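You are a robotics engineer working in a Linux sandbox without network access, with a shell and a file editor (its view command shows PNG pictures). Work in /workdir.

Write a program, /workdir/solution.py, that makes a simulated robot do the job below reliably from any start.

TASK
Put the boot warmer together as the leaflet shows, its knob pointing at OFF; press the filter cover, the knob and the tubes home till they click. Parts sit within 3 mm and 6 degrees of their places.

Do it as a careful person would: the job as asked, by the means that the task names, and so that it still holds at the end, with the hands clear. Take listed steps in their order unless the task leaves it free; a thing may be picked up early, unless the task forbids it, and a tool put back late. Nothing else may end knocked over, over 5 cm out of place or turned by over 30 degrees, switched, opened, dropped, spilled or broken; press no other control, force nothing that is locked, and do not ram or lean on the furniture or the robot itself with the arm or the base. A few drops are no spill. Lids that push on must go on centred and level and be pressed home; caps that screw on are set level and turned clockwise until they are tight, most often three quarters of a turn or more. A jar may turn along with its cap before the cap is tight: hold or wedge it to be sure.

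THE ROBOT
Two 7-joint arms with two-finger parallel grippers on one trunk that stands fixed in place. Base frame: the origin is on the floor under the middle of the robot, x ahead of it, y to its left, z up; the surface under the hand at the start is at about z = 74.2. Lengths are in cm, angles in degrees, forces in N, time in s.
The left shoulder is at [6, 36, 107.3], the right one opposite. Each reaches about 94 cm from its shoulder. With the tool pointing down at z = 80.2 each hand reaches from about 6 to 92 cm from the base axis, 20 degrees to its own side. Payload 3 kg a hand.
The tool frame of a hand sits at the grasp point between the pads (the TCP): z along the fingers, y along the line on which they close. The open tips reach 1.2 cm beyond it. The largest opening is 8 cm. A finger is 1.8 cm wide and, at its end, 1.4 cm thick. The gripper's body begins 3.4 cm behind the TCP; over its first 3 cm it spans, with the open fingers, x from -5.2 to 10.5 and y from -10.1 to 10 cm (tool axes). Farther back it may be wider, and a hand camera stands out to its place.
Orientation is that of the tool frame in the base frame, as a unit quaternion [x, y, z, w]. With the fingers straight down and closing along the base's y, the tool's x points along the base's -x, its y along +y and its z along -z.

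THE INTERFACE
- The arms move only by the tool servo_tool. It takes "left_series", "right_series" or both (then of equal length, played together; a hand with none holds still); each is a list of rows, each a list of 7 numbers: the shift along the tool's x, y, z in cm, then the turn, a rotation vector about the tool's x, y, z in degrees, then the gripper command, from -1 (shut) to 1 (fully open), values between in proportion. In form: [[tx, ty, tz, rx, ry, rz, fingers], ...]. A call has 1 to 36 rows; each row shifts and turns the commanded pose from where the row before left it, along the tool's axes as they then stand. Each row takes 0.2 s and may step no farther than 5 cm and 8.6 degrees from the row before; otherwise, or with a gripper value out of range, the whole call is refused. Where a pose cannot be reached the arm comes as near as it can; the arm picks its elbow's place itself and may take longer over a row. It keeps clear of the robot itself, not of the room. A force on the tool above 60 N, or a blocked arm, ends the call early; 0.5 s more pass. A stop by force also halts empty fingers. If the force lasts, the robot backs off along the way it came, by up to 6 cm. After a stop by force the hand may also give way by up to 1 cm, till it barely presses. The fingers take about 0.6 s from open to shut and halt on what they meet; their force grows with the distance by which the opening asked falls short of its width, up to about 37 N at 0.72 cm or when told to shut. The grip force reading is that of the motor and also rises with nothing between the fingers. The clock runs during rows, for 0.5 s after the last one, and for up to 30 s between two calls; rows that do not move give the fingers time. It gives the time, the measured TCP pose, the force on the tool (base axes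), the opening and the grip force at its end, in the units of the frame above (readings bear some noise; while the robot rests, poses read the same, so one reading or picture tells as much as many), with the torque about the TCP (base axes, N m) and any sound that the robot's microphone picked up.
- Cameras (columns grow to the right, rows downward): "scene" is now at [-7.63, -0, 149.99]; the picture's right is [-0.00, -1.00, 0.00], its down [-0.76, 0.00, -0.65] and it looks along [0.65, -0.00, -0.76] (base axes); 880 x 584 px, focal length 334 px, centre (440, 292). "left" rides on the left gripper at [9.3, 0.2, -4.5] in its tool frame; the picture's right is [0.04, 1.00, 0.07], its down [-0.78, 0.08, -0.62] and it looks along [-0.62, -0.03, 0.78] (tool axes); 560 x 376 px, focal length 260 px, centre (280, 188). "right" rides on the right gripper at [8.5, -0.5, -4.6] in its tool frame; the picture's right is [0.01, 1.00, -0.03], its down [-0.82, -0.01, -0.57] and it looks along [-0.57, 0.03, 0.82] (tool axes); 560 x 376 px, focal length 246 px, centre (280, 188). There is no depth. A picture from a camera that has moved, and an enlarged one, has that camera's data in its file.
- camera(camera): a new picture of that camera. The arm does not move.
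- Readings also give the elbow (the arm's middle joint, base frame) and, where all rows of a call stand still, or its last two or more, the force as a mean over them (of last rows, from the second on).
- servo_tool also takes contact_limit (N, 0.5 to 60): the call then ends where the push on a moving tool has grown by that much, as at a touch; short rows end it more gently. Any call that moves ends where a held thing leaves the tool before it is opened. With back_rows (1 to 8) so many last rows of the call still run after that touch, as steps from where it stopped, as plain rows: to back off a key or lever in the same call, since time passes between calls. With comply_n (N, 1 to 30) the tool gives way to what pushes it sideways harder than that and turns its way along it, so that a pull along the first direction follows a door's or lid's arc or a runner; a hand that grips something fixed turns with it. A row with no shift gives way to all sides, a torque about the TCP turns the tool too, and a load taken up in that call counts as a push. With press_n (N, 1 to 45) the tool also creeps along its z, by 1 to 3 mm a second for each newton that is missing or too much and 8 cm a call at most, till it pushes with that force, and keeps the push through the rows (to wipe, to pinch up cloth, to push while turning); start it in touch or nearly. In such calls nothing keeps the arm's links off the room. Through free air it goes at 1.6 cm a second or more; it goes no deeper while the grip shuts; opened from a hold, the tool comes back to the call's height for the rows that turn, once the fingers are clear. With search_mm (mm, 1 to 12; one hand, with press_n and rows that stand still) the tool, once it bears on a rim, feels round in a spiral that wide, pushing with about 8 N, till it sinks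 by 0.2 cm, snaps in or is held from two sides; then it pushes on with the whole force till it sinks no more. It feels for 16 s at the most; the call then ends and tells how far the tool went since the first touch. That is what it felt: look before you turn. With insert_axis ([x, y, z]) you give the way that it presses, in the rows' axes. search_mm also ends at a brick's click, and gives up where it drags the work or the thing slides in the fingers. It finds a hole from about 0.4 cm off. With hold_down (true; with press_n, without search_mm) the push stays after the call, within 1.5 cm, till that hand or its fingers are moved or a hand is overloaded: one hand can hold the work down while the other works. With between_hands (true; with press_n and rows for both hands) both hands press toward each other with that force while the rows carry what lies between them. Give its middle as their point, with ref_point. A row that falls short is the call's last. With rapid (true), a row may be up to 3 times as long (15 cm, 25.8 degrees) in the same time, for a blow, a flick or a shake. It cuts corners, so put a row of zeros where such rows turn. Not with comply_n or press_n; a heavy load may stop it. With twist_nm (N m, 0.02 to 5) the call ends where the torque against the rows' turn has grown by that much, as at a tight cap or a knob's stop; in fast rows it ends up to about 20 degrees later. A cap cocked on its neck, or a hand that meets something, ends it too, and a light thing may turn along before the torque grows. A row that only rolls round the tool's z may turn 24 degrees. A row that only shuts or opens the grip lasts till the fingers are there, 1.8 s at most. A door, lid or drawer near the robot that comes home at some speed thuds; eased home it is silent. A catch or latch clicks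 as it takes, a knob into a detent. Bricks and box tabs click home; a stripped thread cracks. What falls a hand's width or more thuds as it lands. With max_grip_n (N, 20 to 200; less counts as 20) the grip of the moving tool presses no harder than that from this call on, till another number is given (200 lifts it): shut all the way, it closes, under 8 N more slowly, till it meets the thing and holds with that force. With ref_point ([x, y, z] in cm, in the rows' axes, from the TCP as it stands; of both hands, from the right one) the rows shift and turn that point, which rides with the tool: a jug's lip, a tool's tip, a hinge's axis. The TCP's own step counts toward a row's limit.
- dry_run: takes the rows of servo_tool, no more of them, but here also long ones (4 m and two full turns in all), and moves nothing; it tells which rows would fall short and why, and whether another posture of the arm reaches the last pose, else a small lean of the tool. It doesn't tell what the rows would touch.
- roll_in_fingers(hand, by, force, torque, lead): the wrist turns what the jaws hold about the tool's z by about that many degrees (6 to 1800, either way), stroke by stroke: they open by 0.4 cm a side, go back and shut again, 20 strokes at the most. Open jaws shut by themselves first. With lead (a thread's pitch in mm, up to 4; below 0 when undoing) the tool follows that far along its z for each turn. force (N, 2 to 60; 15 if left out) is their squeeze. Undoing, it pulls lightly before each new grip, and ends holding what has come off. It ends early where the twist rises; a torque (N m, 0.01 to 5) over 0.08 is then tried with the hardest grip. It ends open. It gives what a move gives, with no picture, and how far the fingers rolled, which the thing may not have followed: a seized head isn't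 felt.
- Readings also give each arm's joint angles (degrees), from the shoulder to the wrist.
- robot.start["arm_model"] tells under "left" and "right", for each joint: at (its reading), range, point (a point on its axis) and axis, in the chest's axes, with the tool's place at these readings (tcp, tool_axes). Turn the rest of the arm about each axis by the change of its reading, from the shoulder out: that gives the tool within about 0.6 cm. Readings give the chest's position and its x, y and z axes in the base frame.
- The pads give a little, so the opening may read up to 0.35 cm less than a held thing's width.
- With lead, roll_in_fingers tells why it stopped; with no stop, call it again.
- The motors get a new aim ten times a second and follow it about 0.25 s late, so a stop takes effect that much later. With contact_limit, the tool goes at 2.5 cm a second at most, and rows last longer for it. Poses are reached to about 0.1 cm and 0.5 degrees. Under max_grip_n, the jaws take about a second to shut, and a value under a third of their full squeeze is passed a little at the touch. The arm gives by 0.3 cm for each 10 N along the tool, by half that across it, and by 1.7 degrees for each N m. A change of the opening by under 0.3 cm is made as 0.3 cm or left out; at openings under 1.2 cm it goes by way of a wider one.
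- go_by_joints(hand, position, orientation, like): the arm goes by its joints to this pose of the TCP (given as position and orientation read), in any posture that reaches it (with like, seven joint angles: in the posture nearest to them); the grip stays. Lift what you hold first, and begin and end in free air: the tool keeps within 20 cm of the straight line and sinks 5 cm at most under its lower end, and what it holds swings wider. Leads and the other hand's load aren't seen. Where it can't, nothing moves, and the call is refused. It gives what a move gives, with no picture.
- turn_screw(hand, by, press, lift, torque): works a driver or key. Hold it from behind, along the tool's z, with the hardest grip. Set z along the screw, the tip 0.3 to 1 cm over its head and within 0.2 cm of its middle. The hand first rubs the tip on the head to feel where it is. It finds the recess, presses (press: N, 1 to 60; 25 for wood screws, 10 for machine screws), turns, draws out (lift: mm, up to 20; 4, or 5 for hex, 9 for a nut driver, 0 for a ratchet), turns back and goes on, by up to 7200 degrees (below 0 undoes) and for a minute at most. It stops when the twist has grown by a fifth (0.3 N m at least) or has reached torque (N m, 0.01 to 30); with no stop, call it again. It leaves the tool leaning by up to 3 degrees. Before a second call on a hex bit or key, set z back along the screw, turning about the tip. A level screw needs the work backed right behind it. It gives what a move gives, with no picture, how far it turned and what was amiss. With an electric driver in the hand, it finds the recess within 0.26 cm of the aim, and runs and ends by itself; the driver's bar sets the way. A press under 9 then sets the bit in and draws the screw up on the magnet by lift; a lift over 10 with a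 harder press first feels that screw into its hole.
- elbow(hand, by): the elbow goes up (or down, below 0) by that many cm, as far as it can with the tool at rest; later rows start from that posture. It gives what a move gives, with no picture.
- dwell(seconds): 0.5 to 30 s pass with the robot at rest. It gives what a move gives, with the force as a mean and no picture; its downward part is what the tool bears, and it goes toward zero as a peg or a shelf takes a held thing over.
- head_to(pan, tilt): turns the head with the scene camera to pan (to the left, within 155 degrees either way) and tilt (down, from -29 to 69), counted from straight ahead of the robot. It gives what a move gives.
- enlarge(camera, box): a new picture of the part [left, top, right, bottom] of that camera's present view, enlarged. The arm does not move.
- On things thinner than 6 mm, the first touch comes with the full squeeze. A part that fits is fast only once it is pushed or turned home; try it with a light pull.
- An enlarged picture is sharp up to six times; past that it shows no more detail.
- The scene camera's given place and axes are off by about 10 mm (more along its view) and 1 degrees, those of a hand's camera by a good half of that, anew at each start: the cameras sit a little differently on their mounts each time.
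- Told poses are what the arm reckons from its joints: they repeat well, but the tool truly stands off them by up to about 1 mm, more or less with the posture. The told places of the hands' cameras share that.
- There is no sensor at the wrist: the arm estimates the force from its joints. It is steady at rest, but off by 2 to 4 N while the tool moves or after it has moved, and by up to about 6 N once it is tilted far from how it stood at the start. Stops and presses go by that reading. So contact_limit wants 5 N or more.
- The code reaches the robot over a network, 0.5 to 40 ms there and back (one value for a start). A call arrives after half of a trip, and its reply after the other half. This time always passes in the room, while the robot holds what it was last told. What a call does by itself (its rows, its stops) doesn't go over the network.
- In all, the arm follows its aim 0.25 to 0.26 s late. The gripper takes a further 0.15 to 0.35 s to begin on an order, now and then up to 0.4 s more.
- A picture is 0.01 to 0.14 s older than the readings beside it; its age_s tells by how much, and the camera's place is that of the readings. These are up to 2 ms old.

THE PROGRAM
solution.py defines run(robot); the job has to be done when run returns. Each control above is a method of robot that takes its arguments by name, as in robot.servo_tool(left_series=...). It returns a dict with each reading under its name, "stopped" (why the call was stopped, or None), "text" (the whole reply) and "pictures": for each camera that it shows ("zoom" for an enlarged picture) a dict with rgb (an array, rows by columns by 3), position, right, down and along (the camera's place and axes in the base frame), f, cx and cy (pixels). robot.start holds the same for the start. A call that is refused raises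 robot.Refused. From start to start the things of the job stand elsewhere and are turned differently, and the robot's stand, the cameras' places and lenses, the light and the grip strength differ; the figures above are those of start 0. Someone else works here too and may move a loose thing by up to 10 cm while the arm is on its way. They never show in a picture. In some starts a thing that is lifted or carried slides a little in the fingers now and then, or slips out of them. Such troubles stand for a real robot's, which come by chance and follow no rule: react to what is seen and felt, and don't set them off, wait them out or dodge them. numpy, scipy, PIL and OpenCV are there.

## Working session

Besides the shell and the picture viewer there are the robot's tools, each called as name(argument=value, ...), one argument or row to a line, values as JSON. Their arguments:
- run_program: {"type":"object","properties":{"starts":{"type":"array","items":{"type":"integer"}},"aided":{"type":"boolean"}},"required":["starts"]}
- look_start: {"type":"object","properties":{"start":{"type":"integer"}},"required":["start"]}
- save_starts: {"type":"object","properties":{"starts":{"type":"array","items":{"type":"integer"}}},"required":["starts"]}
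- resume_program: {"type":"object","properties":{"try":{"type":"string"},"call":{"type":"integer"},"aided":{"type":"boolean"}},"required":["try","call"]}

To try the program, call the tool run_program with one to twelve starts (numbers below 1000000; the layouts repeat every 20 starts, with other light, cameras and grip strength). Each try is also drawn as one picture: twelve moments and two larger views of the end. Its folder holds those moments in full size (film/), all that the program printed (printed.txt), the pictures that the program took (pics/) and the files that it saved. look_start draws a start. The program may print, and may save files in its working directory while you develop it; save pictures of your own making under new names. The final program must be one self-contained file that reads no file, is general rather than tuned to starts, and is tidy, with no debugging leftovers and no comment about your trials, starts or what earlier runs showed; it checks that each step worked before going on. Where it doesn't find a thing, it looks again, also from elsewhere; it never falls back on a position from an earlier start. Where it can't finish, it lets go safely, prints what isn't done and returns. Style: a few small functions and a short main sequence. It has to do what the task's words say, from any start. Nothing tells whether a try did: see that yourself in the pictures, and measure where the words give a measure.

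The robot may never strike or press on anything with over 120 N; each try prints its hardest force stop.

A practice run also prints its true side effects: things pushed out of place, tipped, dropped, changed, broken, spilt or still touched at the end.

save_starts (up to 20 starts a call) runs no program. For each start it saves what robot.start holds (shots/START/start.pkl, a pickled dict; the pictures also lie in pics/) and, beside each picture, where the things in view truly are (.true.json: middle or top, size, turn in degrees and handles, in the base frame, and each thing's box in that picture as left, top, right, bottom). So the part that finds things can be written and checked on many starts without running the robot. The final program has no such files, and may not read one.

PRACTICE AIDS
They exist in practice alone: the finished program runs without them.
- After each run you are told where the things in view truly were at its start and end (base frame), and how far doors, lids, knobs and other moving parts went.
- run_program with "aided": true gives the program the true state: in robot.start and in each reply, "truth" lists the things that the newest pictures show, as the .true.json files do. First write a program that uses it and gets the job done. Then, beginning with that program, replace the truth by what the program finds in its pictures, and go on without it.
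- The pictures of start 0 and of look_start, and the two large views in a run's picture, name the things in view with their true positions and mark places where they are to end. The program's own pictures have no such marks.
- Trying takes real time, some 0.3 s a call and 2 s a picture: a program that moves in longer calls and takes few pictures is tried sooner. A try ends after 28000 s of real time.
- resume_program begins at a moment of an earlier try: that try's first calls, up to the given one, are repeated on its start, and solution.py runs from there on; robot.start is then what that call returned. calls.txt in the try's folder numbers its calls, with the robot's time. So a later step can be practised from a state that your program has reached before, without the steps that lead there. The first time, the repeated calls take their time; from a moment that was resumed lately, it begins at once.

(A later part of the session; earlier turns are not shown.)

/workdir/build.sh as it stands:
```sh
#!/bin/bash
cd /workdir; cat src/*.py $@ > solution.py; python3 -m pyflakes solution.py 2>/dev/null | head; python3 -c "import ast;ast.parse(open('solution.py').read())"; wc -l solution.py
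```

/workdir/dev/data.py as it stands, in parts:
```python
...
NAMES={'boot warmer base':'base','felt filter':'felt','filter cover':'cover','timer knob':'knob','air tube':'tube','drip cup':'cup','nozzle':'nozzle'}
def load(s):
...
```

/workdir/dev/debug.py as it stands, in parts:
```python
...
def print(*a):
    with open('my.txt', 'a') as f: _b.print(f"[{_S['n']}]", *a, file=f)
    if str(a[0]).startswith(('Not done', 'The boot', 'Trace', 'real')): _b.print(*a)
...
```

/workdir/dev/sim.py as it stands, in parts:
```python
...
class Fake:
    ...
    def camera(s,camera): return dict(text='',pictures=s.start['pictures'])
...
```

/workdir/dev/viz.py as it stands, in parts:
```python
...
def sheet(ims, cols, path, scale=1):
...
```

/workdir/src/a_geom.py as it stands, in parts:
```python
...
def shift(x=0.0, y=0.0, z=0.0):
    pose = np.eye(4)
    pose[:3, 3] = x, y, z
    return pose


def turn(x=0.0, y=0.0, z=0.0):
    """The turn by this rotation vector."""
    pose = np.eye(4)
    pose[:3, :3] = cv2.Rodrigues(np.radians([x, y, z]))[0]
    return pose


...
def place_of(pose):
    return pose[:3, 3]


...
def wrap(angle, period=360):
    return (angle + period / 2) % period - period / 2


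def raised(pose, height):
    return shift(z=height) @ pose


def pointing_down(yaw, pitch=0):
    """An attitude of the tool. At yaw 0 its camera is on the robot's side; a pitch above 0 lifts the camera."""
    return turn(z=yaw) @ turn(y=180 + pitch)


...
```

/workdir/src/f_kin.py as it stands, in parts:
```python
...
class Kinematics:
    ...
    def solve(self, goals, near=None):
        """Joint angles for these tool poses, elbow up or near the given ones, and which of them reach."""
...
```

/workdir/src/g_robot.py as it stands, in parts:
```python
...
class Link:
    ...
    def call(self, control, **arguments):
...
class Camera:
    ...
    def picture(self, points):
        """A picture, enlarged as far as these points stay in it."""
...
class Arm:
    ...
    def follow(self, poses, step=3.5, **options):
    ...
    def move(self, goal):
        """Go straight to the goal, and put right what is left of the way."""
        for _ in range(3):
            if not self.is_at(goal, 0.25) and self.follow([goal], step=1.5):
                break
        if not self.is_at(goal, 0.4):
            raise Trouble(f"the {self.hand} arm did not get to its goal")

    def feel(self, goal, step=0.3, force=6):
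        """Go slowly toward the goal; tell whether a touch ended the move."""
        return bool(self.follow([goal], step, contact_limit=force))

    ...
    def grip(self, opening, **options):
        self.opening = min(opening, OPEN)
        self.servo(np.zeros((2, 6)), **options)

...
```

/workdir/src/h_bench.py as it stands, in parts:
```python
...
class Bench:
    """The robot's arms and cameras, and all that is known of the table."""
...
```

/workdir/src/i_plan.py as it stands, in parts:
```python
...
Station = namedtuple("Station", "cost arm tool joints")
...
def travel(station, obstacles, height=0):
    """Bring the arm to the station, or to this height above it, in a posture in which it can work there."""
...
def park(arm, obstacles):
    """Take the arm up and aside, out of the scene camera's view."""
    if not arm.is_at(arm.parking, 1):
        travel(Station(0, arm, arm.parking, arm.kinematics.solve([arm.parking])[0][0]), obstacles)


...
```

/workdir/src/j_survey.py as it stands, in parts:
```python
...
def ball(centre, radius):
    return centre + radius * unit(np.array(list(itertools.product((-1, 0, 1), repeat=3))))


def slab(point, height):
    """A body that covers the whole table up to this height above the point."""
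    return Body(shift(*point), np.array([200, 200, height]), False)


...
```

```bash
cd /workdir/dev && cat > e8.py <<'EOF'


def run(robot):
    import pickle
    np.set_printoptions(precision=1, suppress=True, linewidth=200)
    b = Bench(robot); L, R = b.arms; pics = []; f = open('my.txt', 'w')
    obs = [slab(np.array([60, 0, 74]), 17)]
    def go(arm, goal): travel(Station(0, arm, goal, arm.kinematics.solve([goal])[0][0]), obs)
    park(L, obs); park(R, obs)
    T = b.link.call('camera', camera='scene')['truth']; t = [t for t in T if t['name'] == 'felt filter'][0]
    S = sum([t for t in T if 'base' in t['name']][0]['size'][:2]) / 32; z = t['foot_top_z'][0]
    print(t, S, file=f)
    arm = L if t['centre'][1] > 0 else R
    def look():
        pic = arm.camera.picture(ball(place_of(arm.pose), 3.5)); return pic, [u for u in b.link.readings['truth'] if u['name'] == 'felt filter'][0]
    last = None
    for side, pitch, tips in [(0, 0, .75), (0, 7.5, .75), (0, -7.5, .75), (0, 15, .75), (0, -15, .75), (0, 22, .75), (0, 15, .5), (0, 22, .5), (0, 0, .75), (0, 0, .6), (90, 0, .75), (90, 0, .35), (90, 0, 1.0)]:
        W = (4.7 if side else 3.14) * S; arm.opening = W + 1.6
        h = tips + np.abs(turn(y=pitch)[2, :3]) @ [0.9, 0, 1.2]
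        g = shift(*t['centre'][:2], z + h) @ pointing_down(wrap(t['yaw'] + side, 180), pitch)
        if side != last: go(arm, raised(g, 8)); last = side
        arm.move(raised(g, 2.5)); arm.feel(g); arm.grip(0, max_grip_n=20); w0 = arm.width
        st = arm.follow([raised(g, 5)]); pic, u = look(); w1 = arm.width; rel = (u['centre'] - place_of(arm.pose) + [0, 0, h - .775 * S]) @ turn(z=t['yaw'])[:3, :3]; gf = b.link.readings[arm.hand + '_gripper_force']
        arm.feel(raised(g, 0.2)); arm.grip(W + 0.5); arm.move(raised(g, 2.5)); arm.grip(W + 1.6); _, t2 = look()
        print(side, pitch, tips, 'w', round(w0 - W, 2), round(w1 - W, 2), gf, 'rel', rel, u['tilt'], (st or '')[-60:-40], 'after', np.subtract(t2['centre'], t['centre']) @ turn(z=t['yaw'])[:3, :3], t2['yaw'] - t['yaw'], t2['tilt'], file=f, flush=True)
        pics.append(pic['rgb']); t = t2
    pickle.dump(pics, open('log.pkl', 'wb'))
EOF
cd .. && ./build.sh dev/e8.py
```

```text
1751 solution.py
```

run_program(
  starts=[9,10,21],
  aided=true,
)

```text
start 9: the program ran to its end; ended at 214 s after 138 calls; force stops 0; side effects: the hand isn't clear of warmer tube; picture: runs/018_start9/film.png
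truly, at the start (base frame, cm): boot warmer base middle [57.1, -9.2, 77.5], turned 6.0 degrees; felt filter middle [48.0, 14.3, 74.8], turned 111.0 degrees; drip cup middle [59.9, 5.6, 74.7], turned 51.0 degrees; nozzle middle [70.5, 18.4, 77.4], turned -91.0 degrees; drip cup middle [38.1, -10.5, 74.7], turned -94.0 degrees; nozzle middle [38.0, -19.8, 77.4], turned 52.0 degrees; filter cover middle [46.1, 3.0, 75.0], turned 43.0 degrees; timer knob middle [60.6, -34.1, 74.8], turned -140.0 degrees; air tube middle [49.5, 22.7, 75.6], turned 177.0 degrees; air tube middle [44.7, -27.9, 75.6], turned -1.0 degrees; worn sole brush middle [59.0, 31.3, 76.0], turned -92.0 degrees; thumb nut middle [61.4, 47.8, 77.4], turned -105.0 degrees; boot scraper middle [51.9, 50.3, 78.7], turned -105.0 degrees; new sole brush middle [51.9, 50.3, 76.8], turned -105.0 degrees; leaflet middle [84.8, 50.9, 88.1], turned -91.0 degrees; thumb nut middle [42.3, 52.8, 77.4], turned -105.0 degrees
truly, at the end (base frame, cm): boot warmer base middle [57.1, -9.2, 77.5], turned 6.0 degrees; felt filter middle [51.0, 17.6, 74.8], turned 100.0 degrees; drip cup middle [59.9, 5.6, 74.7], turned 51.0 degrees; nozzle middle [70.5, 18.4, 77.4], turned -91.0 degrees; drip cup middle [38.1, -10.5, 74.7], turned -94.0 degrees; nozzle middle [38.0, -19.8, 77.4], turned 52.0 degrees; filter cover middle [46.1, 3.0, 75.0], turned 43.0 degrees; timer knob middle [60.6, -34.1, 74.8], turned -140.0 degrees; air tube middle [48.7, 25.9, 75.7], turned 95.0 degrees; air tube middle [44.7, -27.9, 75.6], turned -1.0 degrees; worn sole brush middle [59.0, 31.3, 76.0], turned -92.0 degrees; thumb nut middle [61.4, 47.8, 77.4], turned -105.0 degrees; boot scraper middle [51.9, 50.3, 78.7], turned -105.0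 degrees; new sole brush middle [51.9, 50.3, 76.8], turned -105.0 degrees; thumb nut middle [42.3, 52.8, 77.4], turned -105.0 degrees; leaflet middle [87.9, -1.7, 88.1], turned -95.0 degrees

start 10: the program ran to its end; ended at 207 s after 138 calls; force stops 0; side effects: the hand isn't clear of warmer filter; picture: runs/018_start10/film.png
truly, at the start (base frame, cm): boot warmer base middle [58.7, 2.0, 78.9], turned -81.0 degrees; felt filter middle [43.7, 14.3, 75.9], turned -158.0 degrees; drip cup middle [62.9, -24.3, 75.8], turned -117.0 degrees; nozzle middle [65.1, 21.7, 78.8], turned 94.0 degrees; drip cup middle [38.1, -23.0, 75.8], turned 81.0 degrees; nozzle middle [41.9, 4.7, 78.8], turned 89.0 degrees; filter cover middle [53.7, 20.5, 76.2], turned -73.0 degrees; timer knob middle [49.2, -18.0, 75.9], turned -71.0 degrees; air tube middle [48.8, 31.5, 76.9], turned -83.0 degrees; air tube middle [62.5, -17.0, 82.9], turned 38.0 degrees; worn sole brush middle [60.0, 41.3, 77.0], turned -102.0 degrees; leaflet middle [86.0, -2.7, 88.3], turned -84.0 degrees; boot scraper middle [63.1, 58.3, 79.7], turned -93.0 degrees; new sole brush middle [63.1, 58.3, 77.8], turned -93.0 degrees; thumb nut middle [53.5, 58.9, 78.3], turned -93.0 degrees; thumb nut middle [72.7, 57.8, 78.3], turned -93.0 degrees
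truly, at the end (base frame, cm): boot warmer base middle [58.7, 2.0, 78.9], turned -81.0 degrees; felt filter middle [40.9, 15.3, 75.9], turned -160.0 degrees; drip cup middle [62.9, -24.3, 75.8], turned -117.0 degrees; nozzle middle [65.1, 21.7, 78.8], turned 94.0 degrees; drip cup middle [38.1, -23.0, 75.8], turned 81.0 degrees; nozzle middle [41.9, 4.7, 78.8], turned 89.0 degrees; filter cover middle [53.7, 20.5, 76.2], turned -73.0 degrees; timer knob middle [49.2, -18.0, 75.9], turned -71.0 degrees; air tube middle [48.8, 31.5, 76.9], turned -83.0 degrees; air tube middle [62.5, -17.0, 82.9], turned 38.0 degrees; worn sole brush middle [60.0, 41.3, 77.0], turned -102.0 degrees; thumb nut middle [53.5, 58.9, 78.3], turned -93.0 degrees

start 21: the program ran to its end; ended at 207 s after 138 calls; force stops 1, the hardest at 60 N; side effects: none; picture: runs/018_start21/film.png
truly, at the start (base frame, cm): boot warmer base middle [56.8, -14.4, 77.2], turned -7.0 degrees; felt filter middle [46.9, -28.8, 74.5], turned 38.0 degrees; drip cup middle [38.2, -9.3, 74.4], turned 163.0 degrees; nozzle middle [67.1, 4.5, 77.1], turned 177.0 degrees; drip cup middle [51.5, 18.0, 74.4], turned -166.0 degrees; nozzle middle [30.8, -32.6, 77.1], turned -36.0 degrees; filter cover middle [57.9, -28.3, 74.7], turned -148.0 degrees; timer knob middle [32.1, -11.8, 74.5], turned 118.0 degrees; air tube middle [47.5, 6.4, 75.4], turned -24.0 degrees; air tube middle [39.8, -38.0, 75.4], turned 84.0 degrees; worn sole brush middle [54.7, 27.4, 75.7], turned -106.0 degrees; thumb nut middle [63.4, 41.2, 77.0], turned -112.0 degrees; leaflet middle [80.9, -16.2, 87.6], turned -94.0 degrees; boot scraper middle [54.6, 44.7, 78.3], turned -112.0 degrees; leaflet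 middle [82.9, 46.7, 87.6], turned -94.0 degrees; new sole brush middle [54.6, 44.7, 76.4], turned -112.0 degrees
truly, at the end (base frame, cm): boot warmer base middle [56.8, -14.4, 77.2], turned -7.0 degrees; felt filter middle [50.1, -28.6, 74.5], turned 59.0 degrees; drip cup middle [38.2, -9.3, 74.4], turned 163.0 degrees; nozzle middle [67.1, 4.5, 77.1], turned 177.0 degrees; drip cup middle [51.5, 18.0, 74.4], turned -166.0 degrees; nozzle middle [30.8, -32.6, 77.1], turned -36.0 degrees; filter cover middle [57.9, -28.3, 74.7], turned -148.0 degrees; timer knob middle [32.1, -11.8, 74.5], turned 118.0 degrees; air tube middle [47.5, 6.4, 75.4], turned -24.0 degrees; air tube middle [36.1, -32.7, 75.4], turned -9.0 degrees; leaflet middle [80.9, -16.2, 87.6], turned -94.0 degrees; thumb nut middle [45.7, 48.2, 77.0], turned -112.0 degrees; boot scraper middle [54.6, 44.7, 78.3], turned -112.0 degrees; new sole brush middle [54.6, 44.7, 76.4], turned -112.0 degrees
```

```bash
cd /workdir && for d in runs/018*; do echo $d; tail -n +2 $d/my.txt; done
```

```text
runs/018_start10
0 0 0.75 w -1.89 -1.89 18.4 rel [ 0.  -0.1  1.2] 90  after [-0.1 -0.2  1. ] -1.0 95
0 7.5 0.75 w -1.95 -1.95 15.8 rel [0.1 0.  1. ] 90  after [0.1 0.1 0. ] 0.0 88
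0 -7.5 0.75 w -1.95 -1.95 16.4 rel [ 0.1 -0.   1.1] 90  after [-0.  -1.8 -0.5] 0.0 159
0 15 0.75 w -0.02 -1.52 0.1 rel [ 0.1 -0.2 -4.9] 180 ng left the tool; th after [ 0.1 -1.9 -0.5] 2.0 180
0 -15 0.75 w -0.14 -2.52 0.1 rel [ 0.2  0.  -4.7] 180 ng left the tool; th after [0.4 0.1 0. ] 3.0 180
0 22 0.75 w -0.14 -1.38 0.2 rel [-0.6  0.  -4.6] 180 ng left the tool; th after [-0.4  0.3  0. ] 6.0 180
0 15 0.5 w -0.84 -2.29 0.0 rel [ 0.  -0.2 -4.3] 180 ng left the tool; th after [ 0.  -0.4  0. ] 0.0 180
0 22 0.5 w -3.85 -3.85 29.6 rel [ 0.2  0.  -4.3] 180  after [0.3 1.3 0. ] 1.0 180
0 0 0.75 w -0.04 -1.21 0.1 rel [-0.1 -0.  -4.8] 180 ng left the tool; th after [-0.1  1.5  0. ] -2.0 180
0 0 0.6 w -0.08 -1.55 0.0 rel [ 1.   0.1 -4.7] 180 ng left the tool; th after [1.  0.1 0. ] -4.0 180
90 0 0.75 w -0.01 -0.86 0.1 rel [-0.5 -0.1 -4.9] 180 ng left the tool; th after [-0.7 -0.1  0. ] -9.0 180
90 0 0.35 w -0.01 -1.2 0.1 rel [-1.6 -0.8 -3.2] 126 ng left the tool; th after [ 0.2 -0.8  0. ] 2.0 180
90 0 1.0 w -0.51 -1.54 0.0 rel [ 0.4 -0.1 -4.3] 180 ng left the tool; th after [ 2.1 -0.2  0. ] 0.0 180
runs/018_start21
0 0 0.75 w -0.93 -1.76 17.2 rel [-0.4  0.1 -0.7] 93  after [-0.3 -0.   0.9] 1.0 95
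0 7.5 0.75 w -1.76 -1.76 17.9 rel [ 0. -0.  1.] 90  after [0. 0. 0.] 0.0 92
0 -7.5 0.75 w -1.76 -1.76 17.6 rel [0.1 0.  0.9] 90  after [0. 0. 0.] 0.0 92
0 15 0.75 w -1.76 -1.76 17.9 rel [-0.1 -0.   1. ] 90  after [ 0.  -2.3 -0.9] -1.0 180
0 -15 0.75 w -0.74 -2.5 0.0 rel [ 0.  -0.  -4.2] 180 ng left the tool; th after [ 0.  -0.1  0. ] -2.0 180
0 22 0.75 w -0.13 -1.63 0.1 rel [-0.1 -0.3 -4.6] 180 ng left the tool; th after [-0.1 -0.3  0. ] 3.0 180
0 15 0.5 w -0.06 -1.25 0.1 rel [ 0.3  0.1 -4.7] 178 ng left the tool; th after [0.3 0.1 0. ] 2.0 180
0 22 0.5 w -0.06 -1.54 0.1 rel [ 0.   0.1 -4.8] 180 ng left the tool; th after [-0.   0.1  0. ] 0.0 180
0 0 0.75 w -0.06 -1.5 0.0 rel [-0.   0.  -4.7] 180 ng left the tool; th after [-0.2  0.3  0. ] -3.0 180
0 0 0.6 w -0.16 -1.34 0.0 rel [ 0.6 -3.2 -4.5] 2 ng left the tool; th after [ 0.5 -5.6  0. ] 2.0 0
90 0 0.75 w -5.24 -5.24 0.0 rel [ 0.8  5.  -5. ] 180  after [0.8 5.  0. ] 18.0 180
90 0 0.35 w -0.02 -1.62 0.2 rel [-0.6 -0.  -4.6] 173 ng left the tool; th after [0.6 0.2 0. ] 1.0 180
90 0 1.0 w -3.06 -3.45 17.0 rel [-0.5  0.  -1.8] 73  after [1.5 0.1 0. ] 0.0 180
runs/018_start9
0 0 0.75 w -0.3 -0.3 19.0 rel [0.  0.  0.9] 3  after [-0.1  0.1  0. ] -1.0 0
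0 7.5 0.75 w -1.79 -1.79 17.7 rel [-0.2 -0.1  0.9] 91  after [-0.1 -0.1  0.9] -1.0 92
0 -7.5 0.75 w -1.8 -1.8 18.1 rel [-0.1 -0.   0.9] 90  after [-0.2 -0.2  0. ] 0.0 95
0 15 0.75 w -1.8 -1.8 18.4 rel [ 0.1 -0.1  1. ] 90  after [-0.  -0.1  0. ] 0.0 93
0 -15 0.75 w -1.79 -1.79 17.9 rel [-0.1  0.   1. ] 90  after [-0.2 -0.2  0. ] 1.0 95
0 22 0.75 w -1.8 -1.8 18.3 rel [ 0.1 -0.   0.9] 90  after [ 0.  -1.1 -0.1] -1.0 121
0 15 0.5 w -1.79 -1.79 17.7 rel [-0.2 -0.1  1. ] 90  after [-0.2 -0.   0.1] 0.0 88
0 22 0.5 w -1.8 -1.8 18.2 rel [ 0.1 -0.1  1. ] 90  after [0. 0. 0.] 0.0 92
0 0 0.75 w -1.8 -1.8 18.4 rel [ 0.1 -0.   0.9] 90  after [ 0.1 -2.6 -0.9] 0.0 180
0 0 0.6 w -0.1 -1.56 0.0 rel [ 0.2  0.  -4.6] 180 ng left the tool; th after [ 0.2 -0.5  0. ] -4.0 180
90 0 0.75 w -0.35 -1.33 0.1 rel [ 0.9  0.1 -4.6] 180 ng left the tool; th after [0.6 0.2 0. ] 0.0 180
90 0 0.35 w -0.0 -1.23 0.1 rel [-1.4  0.1 -3.1] 108 ng left the tool; th after [2.5 0.5 0. ] -1.0 180
90 0 1.0 w -5.36 -5.36 44.0 rel [-0.4  0.1 -4.9] 180  after [-0.5  0.1  0. ] -4.0 180
```

```bash
cd /workdir/dev && python3 - <<'EOF'
import pickle,numpy as np
from viz import sheet
a=pickle.load(open('../runs/017_start21/log.pkl','rb')); b=pickle.load(open('../runs/017_start16/log.pkl','rb')); c=pickle.load(open('../runs/018_start9/log.pkl','rb'))
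g=lambda im: np.clip(im*1.7,0,255).astype(np.uint8)
sheet([g(x) for x in (b[0],b[1],b[9],c[0],c[1],c[11])],3,'/tmp/v.png')
EOF
for s in 9 10 11; do echo; grep -v "look_round\|calib\|above" ../runs/015_start$s/my.txt | cut -c1-150 | head -24; done
```

```text
[42] PICK felt right cost 2.5 lean 0 [47.8  14.13 74.84] to seat
[46]  close s0.85 moved [0.27 0.01 0.  ] err [ 0.07 -0.17  0.04] tilt 0.0/0 yaw 0.5
[52]  hold s0.32 w 3.41 slid [0. 0. 0.] [0. 0. 0.] err [-0.2  -0.02 -0.81] tilt 0.2/2 yaw 0.5
[52] Setback: the felt cannot be made out in the fingers.
[60] PICK felt right cost 2.5 lean 0 [48.01 14.24 74.86] to seat
[63]  close s0.80 moved [-0.2  -0.11  0.  ] err [ 0.11 -0.17  0.06] tilt 0.2/0 yaw -0.6
[69]  hold s0.26 w 3.41 slid [0. 0. 0.] [0. 0. 0.] err [-0.25  0.01 -0.87] tilt 0.3/3 yaw -0.0
[69] Setback: the felt cannot be made out in the fingers.
[77] PICK felt right cost 2.5 lean 0 [47.88 14.06 74.85] to seat
[80]  close s0.80 moved [-0.13  0.04  0.  ] err [ 0.05 -0.1   0.05] tilt 0.1/0 yaw 0.6
[86]  hold s0.00 w 3.3 slid [0. 0. 0.] [0. 0. 0.] err [-0.   -1.36  4.7 ] tilt 0.2/162 yaw 15.0
[86] Setback: the felt cannot be made out in the fingers.
[103] PICK felt left cost 2.9 lean 0 [ 53.08 -12.3   79.95] to seat
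[106]  close s0.53 moved [-0.06  0.49  0.52] err [-0.08  0.39 -0.03] tilt 8.2/162 yaw 1.6
[110] ! servo_tool l {} stopped in row 4 (left hand): the held thing left the tool [] pos [53.01, -11.71, 85.86] F [-1.9, -1.6, -2.2] w 5.04
[110] Setback: the felt slipped out of the fingers.
[149] Not done: a felt is not fitted; a cover is not fitted; a knob is not fitted; a tube is not fitted; a tube is not fitted; a cup is not fitted; a 
[149] real 366 s, cpu 65

[45] PICK felt right cost 2.7 lean 0 [43.64 14.4  75.93] to seat
[48]  close s0.72 moved [-0.02 -0.11  0.  ] err [-0.08 -0.01  0.03] tilt 0.0/0 yaw -0.8
[54]  hold s0.00 w 5.41 slid [0. 0. 0.] [0. 0. 0.] err [10.82 -7.98 10.84] tilt 0.2/0 yaw 80.4
[54] Setback: the felt cannot be made out in the fingers.
[62] PICK felt left cost 3.0 lean 0 [42.77 14.3  75.93] to seat
[64]  close s0.81 moved [0.05 0.05 0.  ] err [0.01 0.14 0.03] tilt 0.0/0 yaw 0.5
[70]  hold s0.26 w 5.29 slid [0. 0. 0.] [0. 0. 0.] err [ 0.04 -0.25 -1.71] tilt 0.0/10 yaw -0.3
[70] Setback: the felt cannot be made out in the fingers.
[76] PICK felt left cost 3.1 lean 0 [42.88 14.24 75.93] to seat
[78]  close s0.78 moved [-0.01  0.02  0.  ] err [-0.13  0.17  0.03] tilt 0.1/0 yaw 0.1
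[84]  hold s0.00 w 5.49 slid [0. 0. 0.] [0. 0. 0.] err [11.47 -7.77 10.84] tilt 0.3/0 yaw 81.4
[84] Setback: the felt cannot be made out in the fingers.
[90] PICK felt left cost 3.2 lean 0 [42.34 14.07 75.93] to seat
[92]  close s0.78 moved [-0.    0.04  0.  ] err [-0.06  0.11  0.03] tilt 0.0/0 yaw 0.2
[98]  hold s0.00 w 5.44 slid [0. 0. 0.] [0. 0. 0.] err [10.3  -8.61 10.8 ] tilt 0.2/0 yaw 83.1
[98] Setback: the felt cannot be made out in the fingers.
[104] PICK felt right cost 2.9 lean 15 [43.77 14.91 75.93] to seat
[107]  close s0.82 moved [ 0.   -0.02  0.  ] err [-0.03  0.09  0.03] tilt 0.0/0 yaw 0.1
[113]  hold s0.00 w 5.41 slid [0. 0. 0.] [0. 0. 0.] err [10.5  -3.41 10.73] tilt 0.6/180 yaw 21.2
[113] Setback: the felt cannot be made out in the fingers.
[121] PICK nozzle left cost 0.3 lean 0 [41.91  4.84 78.8 ] AWAY
[123]  close s0.94 moved [-0.01 -0.15  0.  ] err [ 0.   -0.01  0.  ] tilt 0.0/0
[135] PICK felt right cost 2.9 lean 15 [43.35  9.53 75.93] to seat
[138]  close s0.81 moved [-0.   -0.06  0.  ] err [-0.05 -0.03  0.03] tilt 0.0/180 yaw -0.4

[47] PICK felt left cost 3.6 lean 15 [ 59.19 -25.48  75.33] to seat
[51]  close s0.79 moved [0.21 0.02 0.  ] err [ 0.01 -0.06  0.03] tilt 0.0/0 yaw -0.4
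[57]  hold s0.46 w 4.79 slid [ 0.2  -0.05 -0.46] [ 0.03  7.19 -0.05] err [-0.19  0.28 -0.09] tilt 7.1/0 yaw 0.5
[57]  seat s0.82 (array([ 0.05, -0.05,  0.06]), array([-0.01,  0.04, -0.11]))
[59]  hold s0.45 w 4.79 slid [ 1.03  0.03 -0.49] [-0.17 -2.58  0.17] err [-0.39  1.35 -0.  ] tilt 2.3/7 yaw -0.2
[59]  seat s0.82 (array([ 0.08, -0.  ,  0.06]), array([-0.03,  0.05, -0.1 ]))
[61]  hold s0.51 w 4.79 slid [ 0.03 -0.03 -0.01] [ 0.   -0.01 -0.02] err [-0.51  1.32  0.07] tilt 0.3/5 yaw 0.4
[61]  seat s0.80 (array([ 0.04, -0.05,  0.08]), array([ 0.01, -0.02, -0.05]))
[63]  lowered [0.   0.02 0.43]
[67]  seat s0.77 (array([ 0.18, -0.17,  0.01]), array([-0.04, -0.06, -0.6 ]))
[67]  inspect s0.77  False err [-0.11  0.68 -0.31] tilt 0.7/26 yaw -0.6
[67] Setback: the felt does not sit right.
[97] PICK felt left cost 3.0 lean 0 [74.96  6.73 80.21] to seat
[101]  close s0.66 moved [ 0.08 -0.61  0.42] err [ 0.15 -0.19 -0.07] tilt 0.1/26 yaw -0.0
[107]  hold s0.32 w 4.79 slid [0. 0. 0.] [0. 0. 0.] err [ 0.16 -0.58 -0.69] tilt 0.0/25 yaw 1.5
[107] Setback: the felt cannot be made out in the fingers.
[115] PICK felt left cost 2.7 lean 0 [ 55.3  -20.74  75.33] to seat
[118]  close s0.80 moved [0.18 0.01 0.  ] err [-0.02 -0.04  0.03] tilt 0.0/0 yaw 0.2
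[124]  hold s0.30 w 4.8 slid [0. 0. 0.] [0. 0. 0.] err [ 0.01  0.08 -0.49] tilt 0.2/0 yaw -0.7
[124] Setback: the felt cannot be made out in the fingers.
[132] PICK felt left cost 2.8 lean 0 [ 55.54 -20.68  75.34] to seat
[136]  close s0.80 moved [-0.02  0.01  0.  ] err [0.02 0.04 0.04] tilt 0.2/0 yaw -0.2
[142]  hold s0.31 w 4.81 slid [0. 0. 0.] [0. 0. 0.] err [-0.    0.01 -0.56] tilt 0.3/0 yaw 0.2
[142] Setback: the felt cannot be made out in the fingers.
```

View /tmp/v.png

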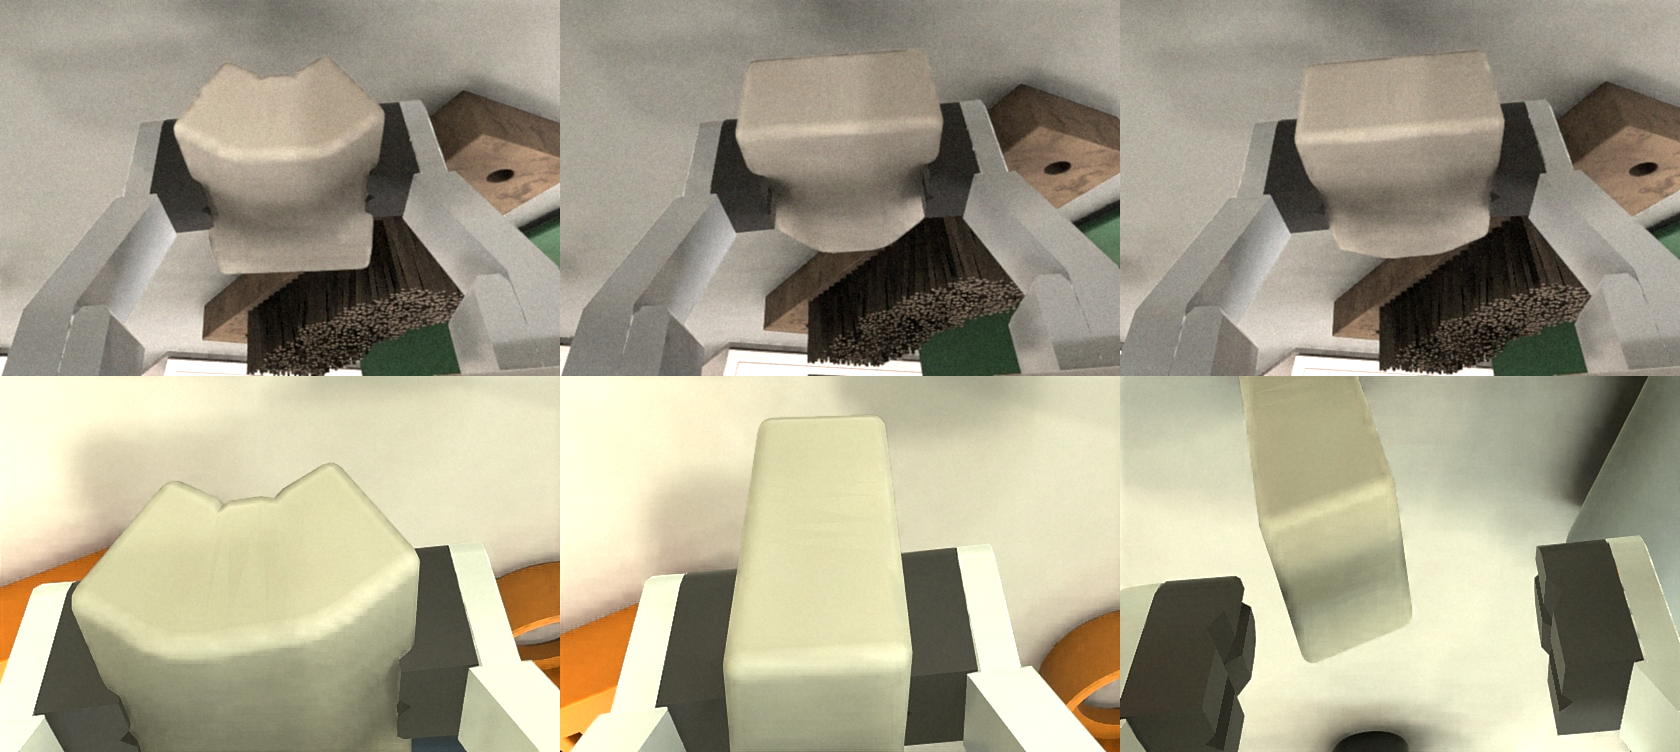

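```bash
cd /workdir/dev && python3 - <<'EOF'
from data import *
print([[t['tilt'] for t in load(s)[4] if t['name'] in NAMES and t['name']!='air tube' and t['tilt']] for s in range(20)])
EOF
cat > e9.py <<'EOF'


def run(robot):
    b = Bench(robot); f = open('my.txt', 'w')
    for arm in b.arms:
        for n in (200, 20):
            for back in (1.6, 0.7, 0.4):
                out = []
                for ask in (3.3, 3.3, 3.33, 3.36, 3.4, 3.4, 3.45, 3.5):
                    arm.grip(ask + back, max_grip_n=n); a = arm.width - ask - back
                    arm.grip(ask, max_grip_n=n); out.append(f"{a*100:.0f}/{(arm.width - ask)*100:.0f}")
                print(arm.hand, n, back, *out, file=f, flush=True)
EOF
cd .. && ./build.sh dev/e9.py
```

```text
[[], [], [], [], [], [], [], [], [], [], [], [], [], [], [], [], [], [], [], []]
1736 solution.py
```

run_program(
  starts=[21],
  aided=true,
)

```text
start 21: the program ran to its end; ended at 249 s after 195 calls; force stops 0; side effects: none; picture: runs/019_start21/film.png
truly, at the start (base frame, cm): boot warmer base middle [56.8, -14.4, 77.2], turned -7.0 degrees; felt filter middle [46.9, -28.8, 74.5], turned 38.0 degrees; drip cup middle [38.2, -9.3, 74.4], turned 163.0 degrees; nozzle middle [67.1, 4.5, 77.1], turned 177.0 degrees; drip cup middle [51.5, 18.0, 74.4], turned -166.0 degrees; nozzle middle [30.8, -32.6, 77.1], turned -36.0 degrees; filter cover middle [57.9, -28.3, 74.7], turned -148.0 degrees; timer knob middle [32.1, -11.8, 74.5], turned 118.0 degrees; air tube middle [47.5, 6.4, 75.4], turned -24.0 degrees; air tube middle [39.8, -38.0, 75.4], turned 84.0 degrees; worn sole brush middle [54.7, 27.4, 75.7], turned -106.0 degrees; thumb nut middle [63.4, 41.2, 77.0], turned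 -112.0 degrees; leaflet middle [80.9, -16.2, 87.6], turned -94.0 degrees; boot scraper middle [54.6, 44.7, 78.3], turned -112.0 degrees; leaflet middle [82.9, 46.7, 87.6], turned -94.0 degrees; new sole brush middle [54.6, 44.7, 76.4], turned -112.0 degrees
truly, at the end (base frame, cm): boot warmer base middle [56.8, -14.4, 77.2], turned -7.0 degrees; felt filter middle [46.9, -28.8, 74.5], turned 38.0 degrees; drip cup middle [38.2, -9.3, 74.4], turned 163.0 degrees; nozzle middle [67.1, 4.5, 77.1], turned 177.0 degrees; drip cup middle [51.5, 18.0, 74.4], turned -166.0 degrees; nozzle middle [30.8, -32.6, 77.1], turned -36.0 degrees; filter cover middle [57.9, -28.3, 74.7], turned -148.0 degrees; timer knob middle [32.1, -11.8, 74.5], turned 118.0 degrees; air tube middle [47.5, 6.4, 75.4], turned -24.0 degrees; air tube middle [39.8, -38.0, 75.4], turned 84.0 degrees; worn sole brush middle [54.7, 27.4, 75.7], turned -106.0 degrees; thumb nut middle [63.4, 41.2, 77.0], turned -112.0 degrees; leaflet middle [80.9, -16.2, 87.6], turned -94.0 degrees; boot scraper middle [54.6, 44.7, 78.3], turned -112.0 degrees; leaflet middle [82.9, 46.7, 87.6], turned -94.0 degrees; new sole brush middle [54.6, 44.7, 76.4], turned -112.0 degrees
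```

```bash
cd /workdir && cat runs/019*/my.txt
```

```text
left 200 1.6 0/0 0/0 -3/-3 3/3 -1/-1 -1/-1 -6/-6 -1/-1
left 200 0.7 0/0 0/0 -3/-3 4/3 -0/-1 -0/-1 4/-6 -1/-1
left 200 0.4 11/0 1/0 -2/-3 5/3 1/-1 1/-1 -4/-6 -0/-1
left 20 1.6 0/16 3/16 -0/13 -3/-3 6/15 6/18 1/13 -4/-4
left 20 0.7 -3/-4 -3/-4 3/-3 -6/-3 3/12 3/12 -2/-3 2/12
left 20 0.4 -8/3 4/12 1/9 -2/-3 4/12 4/12 -1/-3 4/12
right 200 1.6 0/0 0/0 -3/-3 3/3 -1/-1 -1/-1 -6/-6 -1/-1
right 200 0.7 0/0 0/0 -3/-3 4/3 -0/-1 -0/-1 4/-6 -1/-1
right 200 0.4 11/0 1/0 -2/-3 5/3 1/-1 1/-1 -4/-6 -0/-1
right 20 1.6 0/16 3/16 3/13 0/13 -1/-1 -1/-1 4/13 -1/-1
right 20 0.7 -3/0 0/0 -3/-3 4/13 -0/9 -0/9 4/13 -1/8
right 20 0.4 -12/0 1/9 -2/-3 5/13 1/9 1/9 -4/-6 -0/8
```

```bash
cd /workdir/dev && python3 - <<'EOF'
s=open('e8.py').read()
a=s.index("    for side, pitch, tips in"); b=s.index("        W = (4.7")
s=s[:a]+"    for side, pitch, tips, sq, dx in [(0,0,.75,.15,0),(0,0,.75,.15,.5),(0,0,.75,.08,.5),(0,0,.4,.15,.5),(0,0,1,.15,-.5),(0,7.5,.75,.15,.5),(0,15,.75,.15,0),(0,-15,.75,.15,0),(0,0,.75,.22,.5),(0,22,.75,.15,0),(90,0,.75,.15,0),(90,0,.75,.08,0),(90,0,.75,.25,0)]:\n"+s[b:]
s=s.replace("@ pointing_down(wrap(t['yaw'] + side, 180), pitch)","@ pointing_down(wrap(t['yaw'] + side, 180), pitch) @ shift(dx)").replace("arm.grip(0, max_grip_n=20); w0 = arm.width","arm.grip(W - sq); w0 = arm.width; g0 = b.link.readings[arm.hand + '_gripper_force']")
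s=s.replace("arm.follow([raised(g, 5)])","arm.follow([raised(g, 5), shift(-5, 5, 18) @ g @ turn(z=25), raised(g, 5)])").replace("print(side, pitch, tips, 'w'","print(side, pitch, tips, sq, dx, 'w'").replace("gf, 'rel'","g0, gf, 'rel'").replace("u['centre'] - place_of(arm.pose)","u['centre'] - place_of(arm.pose @ shift(-dx))")
s=s.replace("t = t2\n","t = t2\n        if t['tilt'] > 10: break\n")
open('e8.py','w').write(s)
EOF
cd .. && ./build.sh dev/e8.py
```

```text
1752 solution.py
```

run_program(
  starts=[9,10,21],
  aided=true,
)

```text
start 9: the program ran to its end; ended at 214 s after 135 calls; force stops 0; side effects: the hand isn't clear of warmer filter; picture: runs/020_start9/film.png
truly, at the start (base frame, cm): boot warmer base middle [57.1, -9.2, 77.5], turned 6.0 degrees; felt filter middle [48.0, 14.3, 74.8], turned 111.0 degrees; drip cup middle [59.9, 5.6, 74.7], turned 51.0 degrees; nozzle middle [70.5, 18.4, 77.4], turned -91.0 degrees; drip cup middle [38.1, -10.5, 74.7], turned -94.0 degrees; nozzle middle [38.0, -19.8, 77.4], turned 52.0 degrees; filter cover middle [46.1, 3.0, 75.0], turned 43.0 degrees; timer knob middle [60.6, -34.1, 74.8], turned -140.0 degrees; air tube middle [49.5, 22.7, 75.6], turned 177.0 degrees; air tube middle [44.7, -27.9, 75.6], turned -1.0 degrees; worn sole brush middle [59.0, 31.3, 76.0], turned -92.0 degrees; thumb nut middle [61.4, 47.8, 77.4], turned -105.0 degrees; boot scraper middle [51.9, 50.3, 78.7], turned -105.0 degrees; new sole brush middle [51.9, 50.3, 76.8], turned -105.0 degrees; leaflet middle [84.8, 50.9, 88.1], turned -91.0 degrees; thumb nut middle [42.3, 52.8, 77.4], turned -105.0 degrees
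truly, at the end (base frame, cm): boot warmer base middle [57.1, -9.2, 77.5], turned 6.0 degrees; felt filter middle [47.5, 18.7, 74.8], turned 102.0 degrees; drip cup middle [59.9, 5.6, 74.7], turned 51.0 degrees; nozzle middle [70.5, 18.4, 77.4], turned -91.0 degrees; drip cup middle [38.1, -10.5, 74.7], turned -94.0 degrees; nozzle middle [38.0, -19.8, 77.4], turned 52.0 degrees; filter cover middle [46.1, 3.0, 75.0], turned 43.0 degrees; timer knob middle [60.6, -34.1, 74.8], turned -140.0 degrees; air tube middle [49.6, 26.2, 75.7], turned 87.0 degrees; air tube middle [44.7, -27.9, 75.6], turned -1.0 degrees; worn sole brush middle [59.0, 31.3, 76.0], turned -92.0 degrees; boot scraper middle [51.9, 50.3, 78.7], turned -105.0 degrees; new sole brush middle [51.9, 50.3, 76.8], turned -105.0 degrees; thumb nut middle [61.4, 47.8, 77.4], turned -105.0 degrees; thumb nut middle [42.3, 52.8, 77.4], turned -105.0 degrees; leaflet middle [87.9, -1.7, 88.1], turned -95.0 degrees

start 10: the program ran to its end; ended at 62 s after 37 calls; force stops 0; side effects: the hand isn't clear of warmer filter; picture: runs/020_start10/film.png
truly, at the start (base frame, cm): boot warmer base middle [58.7, 2.0, 78.9], turned -81.0 degrees; felt filter middle [43.7, 14.3, 75.9], turned -158.0 degrees; drip cup middle [62.9, -24.3, 75.8], turned -117.0 degrees; nozzle middle [65.1, 21.7, 78.8], turned 94.0 degrees; drip cup middle [38.1, -23.0, 75.8], turned 81.0 degrees; nozzle middle [41.9, 4.7, 78.8], turned 89.0 degrees; filter cover middle [53.7, 20.5, 76.2], turned -73.0 degrees; timer knob middle [49.2, -18.0, 75.9], turned -71.0 degrees; air tube middle [48.8, 31.5, 76.9], turned -83.0 degrees; air tube middle [62.5, -17.0, 82.9], turned 38.0 degrees; worn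 sole brush middle [60.0, 41.3, 77.0], turned -102.0 degrees; leaflet middle [86.0, -2.7, 88.3], turned -84.0 degrees; boot scraper middle [63.1, 58.3, 79.7], turned -93.0 degrees; new sole brush middle [63.1, 58.3, 77.8], turned -93.0 degrees; thumb nut middle [53.5, 58.9, 78.3], turned -93.0 degrees; thumb nut middle [72.7, 57.8, 78.3], turned -93.0 degrees
truly, at the end (base frame, cm): boot warmer base middle [58.7, 2.0, 78.9], turned -81.0 degrees; felt filter middle [43.9, 10.5, 75.9], turned -152.0 degrees; drip cup middle [62.9, -24.3, 75.8], turned -117.0 degrees; nozzle middle [65.1, 21.7, 78.8], turned 94.0 degrees; drip cup middle [38.1, -23.0, 75.8], turned 81.0 degrees; nozzle middle [41.9, 4.7, 78.8], turned 89.0 degrees; filter cover middle [53.7, 20.5, 76.2], turned -73.0 degrees; timer knob middle [49.2, -18.0, 75.9], turned -71.0 degrees; air tube middle [48.8, 31.5, 76.9], turned -83.0 degrees; air tube middle [62.5, -17.0, 82.9], turned 38.0 degrees; worn sole brush middle [60.0, 41.3, 77.0], turned -102.0 degrees; leaflet middle [86.0, -2.7, 88.3], turned -84.0 degrees

start 21: the program ran to its end; ended at 218 s after 136 calls; force stops 0; side effects: the hand isn't clear of warmer cover; picture: runs/020_start21/film.png
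truly, at the start (base frame, cm): boot warmer base middle [56.8, -14.4, 77.2], turned -7.0 degrees; felt filter middle [46.9, -28.8, 74.5], turned 38.0 degrees; drip cup middle [38.2, -9.3, 74.4], turned 163.0 degrees; nozzle middle [67.1, 4.5, 77.1], turned 177.0 degrees; drip cup middle [51.5, 18.0, 74.4], turned -166.0 degrees; nozzle middle [30.8, -32.6, 77.1], turned -36.0 degrees; filter cover middle [57.9, -28.3, 74.7], turned -148.0 degrees; timer knob middle [32.1, -11.8, 74.5], turned 118.0 degrees; air tube middle [47.5, 6.4, 75.4], turned -24.0 degrees; air tube middle [39.8, -38.0, 75.4], turned 84.0 degrees; worn sole brush middle [54.7, 27.4, 75.7], turned -106.0 degrees; thumb nut middle [63.4, 41.2, 77.0], turned -112.0 degrees; leaflet middle [80.9, -16.2, 87.6], turned -94.0 degrees; boot scraper middle [54.6, 44.7, 78.3], turned -112.0 degrees; leaflet middle [82.9, 46.7, 87.6], turned -94.0 degrees; new sole brush middle [54.6, 44.7, 76.4], turned -112.0 degrees
truly, at the end (base frame, cm): boot warmer base middle [56.8, -14.4, 77.2], turned -7.0 degrees; felt filter middle [50.7, -31.6, 74.5], turned 32.0 degrees; drip cup middle [38.2, -9.3, 74.4], turned 163.0 degrees; nozzle middle [67.1, 4.5, 77.1], turned 177.0 degrees; drip cup middle [51.5, 18.0, 74.4], turned -166.0 degrees; nozzle middle [30.8, -32.6, 77.1], turned -36.0 degrees; filter cover middle [57.9, -28.3, 74.7], turned -148.0 degrees; timer knob middle [32.1, -11.8, 74.5], turned 118.0 degrees; air tube middle [47.5, 6.4, 75.4], turned -24.0 degrees; air tube middle [39.8, -38.0, 75.4], turned 84.0 degrees; leaflet middle [80.9, -16.2, 87.6], turned -94.0 degrees; thumb nut middle [45.7, 48.2, 77.0], turned -112.0 degrees; boot scraper middle [54.6, 44.7, 78.3], turned -112.0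 degrees; new sole brush middle [54.6, 44.7, 76.4], turned -112.0 degrees
```

```bash
cd /workdir && for d in runs/020*; do echo $d; tail -n +2 $d/my.txt; done
```

```text
runs/020_start10
0 0 0.75 0.15 0 w -0.14 -0.14 0.6 0.5 rel [0. 0. 1.] 6  after [-0.2  0.1  0. ] -3.0 0
0 0 0.75 0.15 0.5 w -0.14 -0.14 0.1 0.3 rel [0.  0.1 0.7] 2  after [-0.3  0.1  0. ] 0.0 0
0 0 0.75 0.08 0.5 w -0.04 -0.04 0.1 0.0 rel [ 1.6  3.7 -5. ] 180  after [1.5 3.5 0. ] 9.0 180
runs/020_start21
0 0 0.75 0.15 0 w -0.13 -0.13 0.4 0.2 rel [0.  0.  0.4] 0  after [-0.2  0.   0. ] 0.0 0
0 0 0.75 0.15 0.5 w -0.13 -0.13 0.0 0.1 rel [-0.  -1.9 -5. ] 0  after [-0.  -2.1  0. ] -3.0 0
0 0 0.75 0.08 0.5 w -0.06 -0.06 0.0 0.0 rel [ 0.  -1.5 -5. ] 0  after [-0.  -1.6  0. ] 0.0 0
0 0 0.4 0.15 0.5 w -0.16 -0.16 0.1 0.3 rel [-0.1 -0.   0.7] 3  after [-0.1 -0.1  0. ] 0.0 0
0 0 1 0.15 -0.5 w -0.16 -0.16 0.4 0.3 rel [0.  0.  0.3] 1  after [0. 0. 0.] 0.0 0
0 7.5 0.75 0.15 0.5 w -0.16 -0.16 0.3 0.3 rel [-0.   0.   0.4] 2  after [ 0.1 -0.1  0. ] 0.0 0
0 15 0.75 0.15 0 w -0.16 -0.16 0.0 0.0 rel [-0.1 -0.1  0.4] 0  after [ 0.1 -0.1  0. ] 0.0 0
0 -15 0.75 0.15 0 w -0.16 -0.16 0.0 0.1 rel [ 0.  -0.   0.5] 1  after [-0.2  0.   0. ] 0.0 0
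0 0 0.75 0.22 0.5 w -0.26 -0.26 0.1 0.3 rel [0.  0.  1.1] 17  after [ 0.1 -0.3  0. ] -1.0 0
0 22 0.75 0.15 0 w -0.13 -0.13 0.2 0.2 rel [0.  0.  0.6] 2  after [ 0.1 -0.1  0. ] 0.0 0
90 0 0.75 0.15 0 w -0.18 -0.18 0.1 0.1 rel [ 0.1 -0.   0.5] 9  after [-0.1 -0.   0. ] 0.0 0
90 0 0.75 0.08 0 w -0.09 -0.09 0.6 0.4 rel [-0.1 -0.   0.5] 0  after [0.1 0.1 0. ] -1.0 0
90 0 0.75 0.25 0 w -0.28 -0.28 0.1 0.0 rel [ 1.3 -0.1 -5. ] 0  after [ 1.6 -0.2  0. ] -1.0 0
runs/020_start9
0 0 0.75 0.15 0 w -0.17 -0.17 0.0 0.5 rel [ 0.  -0.   0.9] 1  after [-0.2 -0.   0. ] 0.0 0
0 0 0.75 0.15 0.5 w -0.17 -0.17 0.1 0.2 rel [ 0.2 -0.   0.7] 1  after [-0.1  0.   0. ] 0.0 0
0 0 0.75 0.08 0.5 w -0.07 -0.07 0.3 0.5 rel [-0.   0.   0.3] 1  after [0. 0. 0.] -1.0 0
0 0 0.4 0.15 0.5 w -0.17 -0.17 0.1 0.2 rel [ 0.  -0.   0.8] 3  after [-0.2 -0.   0. ] 0.0 0
0 0 1 0.15 -0.5 w -0.17 -0.17 0.4 0.7 rel [-0.1 -0.1  0.7] 2  after [-0.1  0.   0. ] 0.0 0
0 7.5 0.75 0.15 0.5 w -0.16 -0.16 0.5 0.1 rel [0.1 0.  0.6] 2  after [-0.2 -0.2  0. ] 0.0 0
0 15 0.75 0.15 0 w -0.16 -0.16 0.2 0.6 rel [0.1 0.1 0.6] 2  after [-0.1 -0.2  0. ] 0.0 0
0 -15 0.75 0.15 0 w -0.16 -0.16 0.6 0.6 rel [ 0.1 -0.1  0.6] 3  after [0.  0.1 0. ] -1.0 0
0 0 0.75 0.22 0.5 w -0.27 -0.27 0.6 0.1 rel [-0.   0.   1.2] 5  after [-0.2 -0.   0. ] 1.0 0
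0 22 0.75 0.15 0 w -0.15 -0.15 0.2 0.7 rel [-0.   0.   0.4] 1  after [-0.1 -0.1  0. ] -2.0 0
90 0 0.75 0.15 0 w -0.13 -0.13 0.5 0.1 rel [ 0.1 -0.   0.6] 1  after [-0.1 -0.1  0. ] 0.0 0
90 0 0.75 0.08 0 w -0.03 -0.03 0.0 0.2 rel [ 3.6 -0.2 -5. ] 0  after [ 3.7 -0.2  0. ] -2.0 0
90 0 0.75 0.25 0 w -0.23 -0.23 0.0 0.0 rel [ 1.9 -0.2 -4.9] 0  after [ 1.9 -0.2  0. ] -4.0 0
```

```bash
cd /workdir/dev && python3 - <<'EOF'
import pickle,numpy as np
from viz import sheet
a=pickle.load(open('../runs/020_start21/log.pkl','rb')); b=pickle.load(open('../runs/020_start10/log.pkl','rb')); c=pickle.load(open('../runs/020_start9/log.pkl','rb'))
g=lambda im: np.clip((im/255.)**.55*330,0,255).astype(np.uint8)
sheet([g(x) for x in (c[11],b[2],b[0],c[8],c[3],a[8])],3,'/tmp/v.png')
EOF
```

```text
(no output)
```

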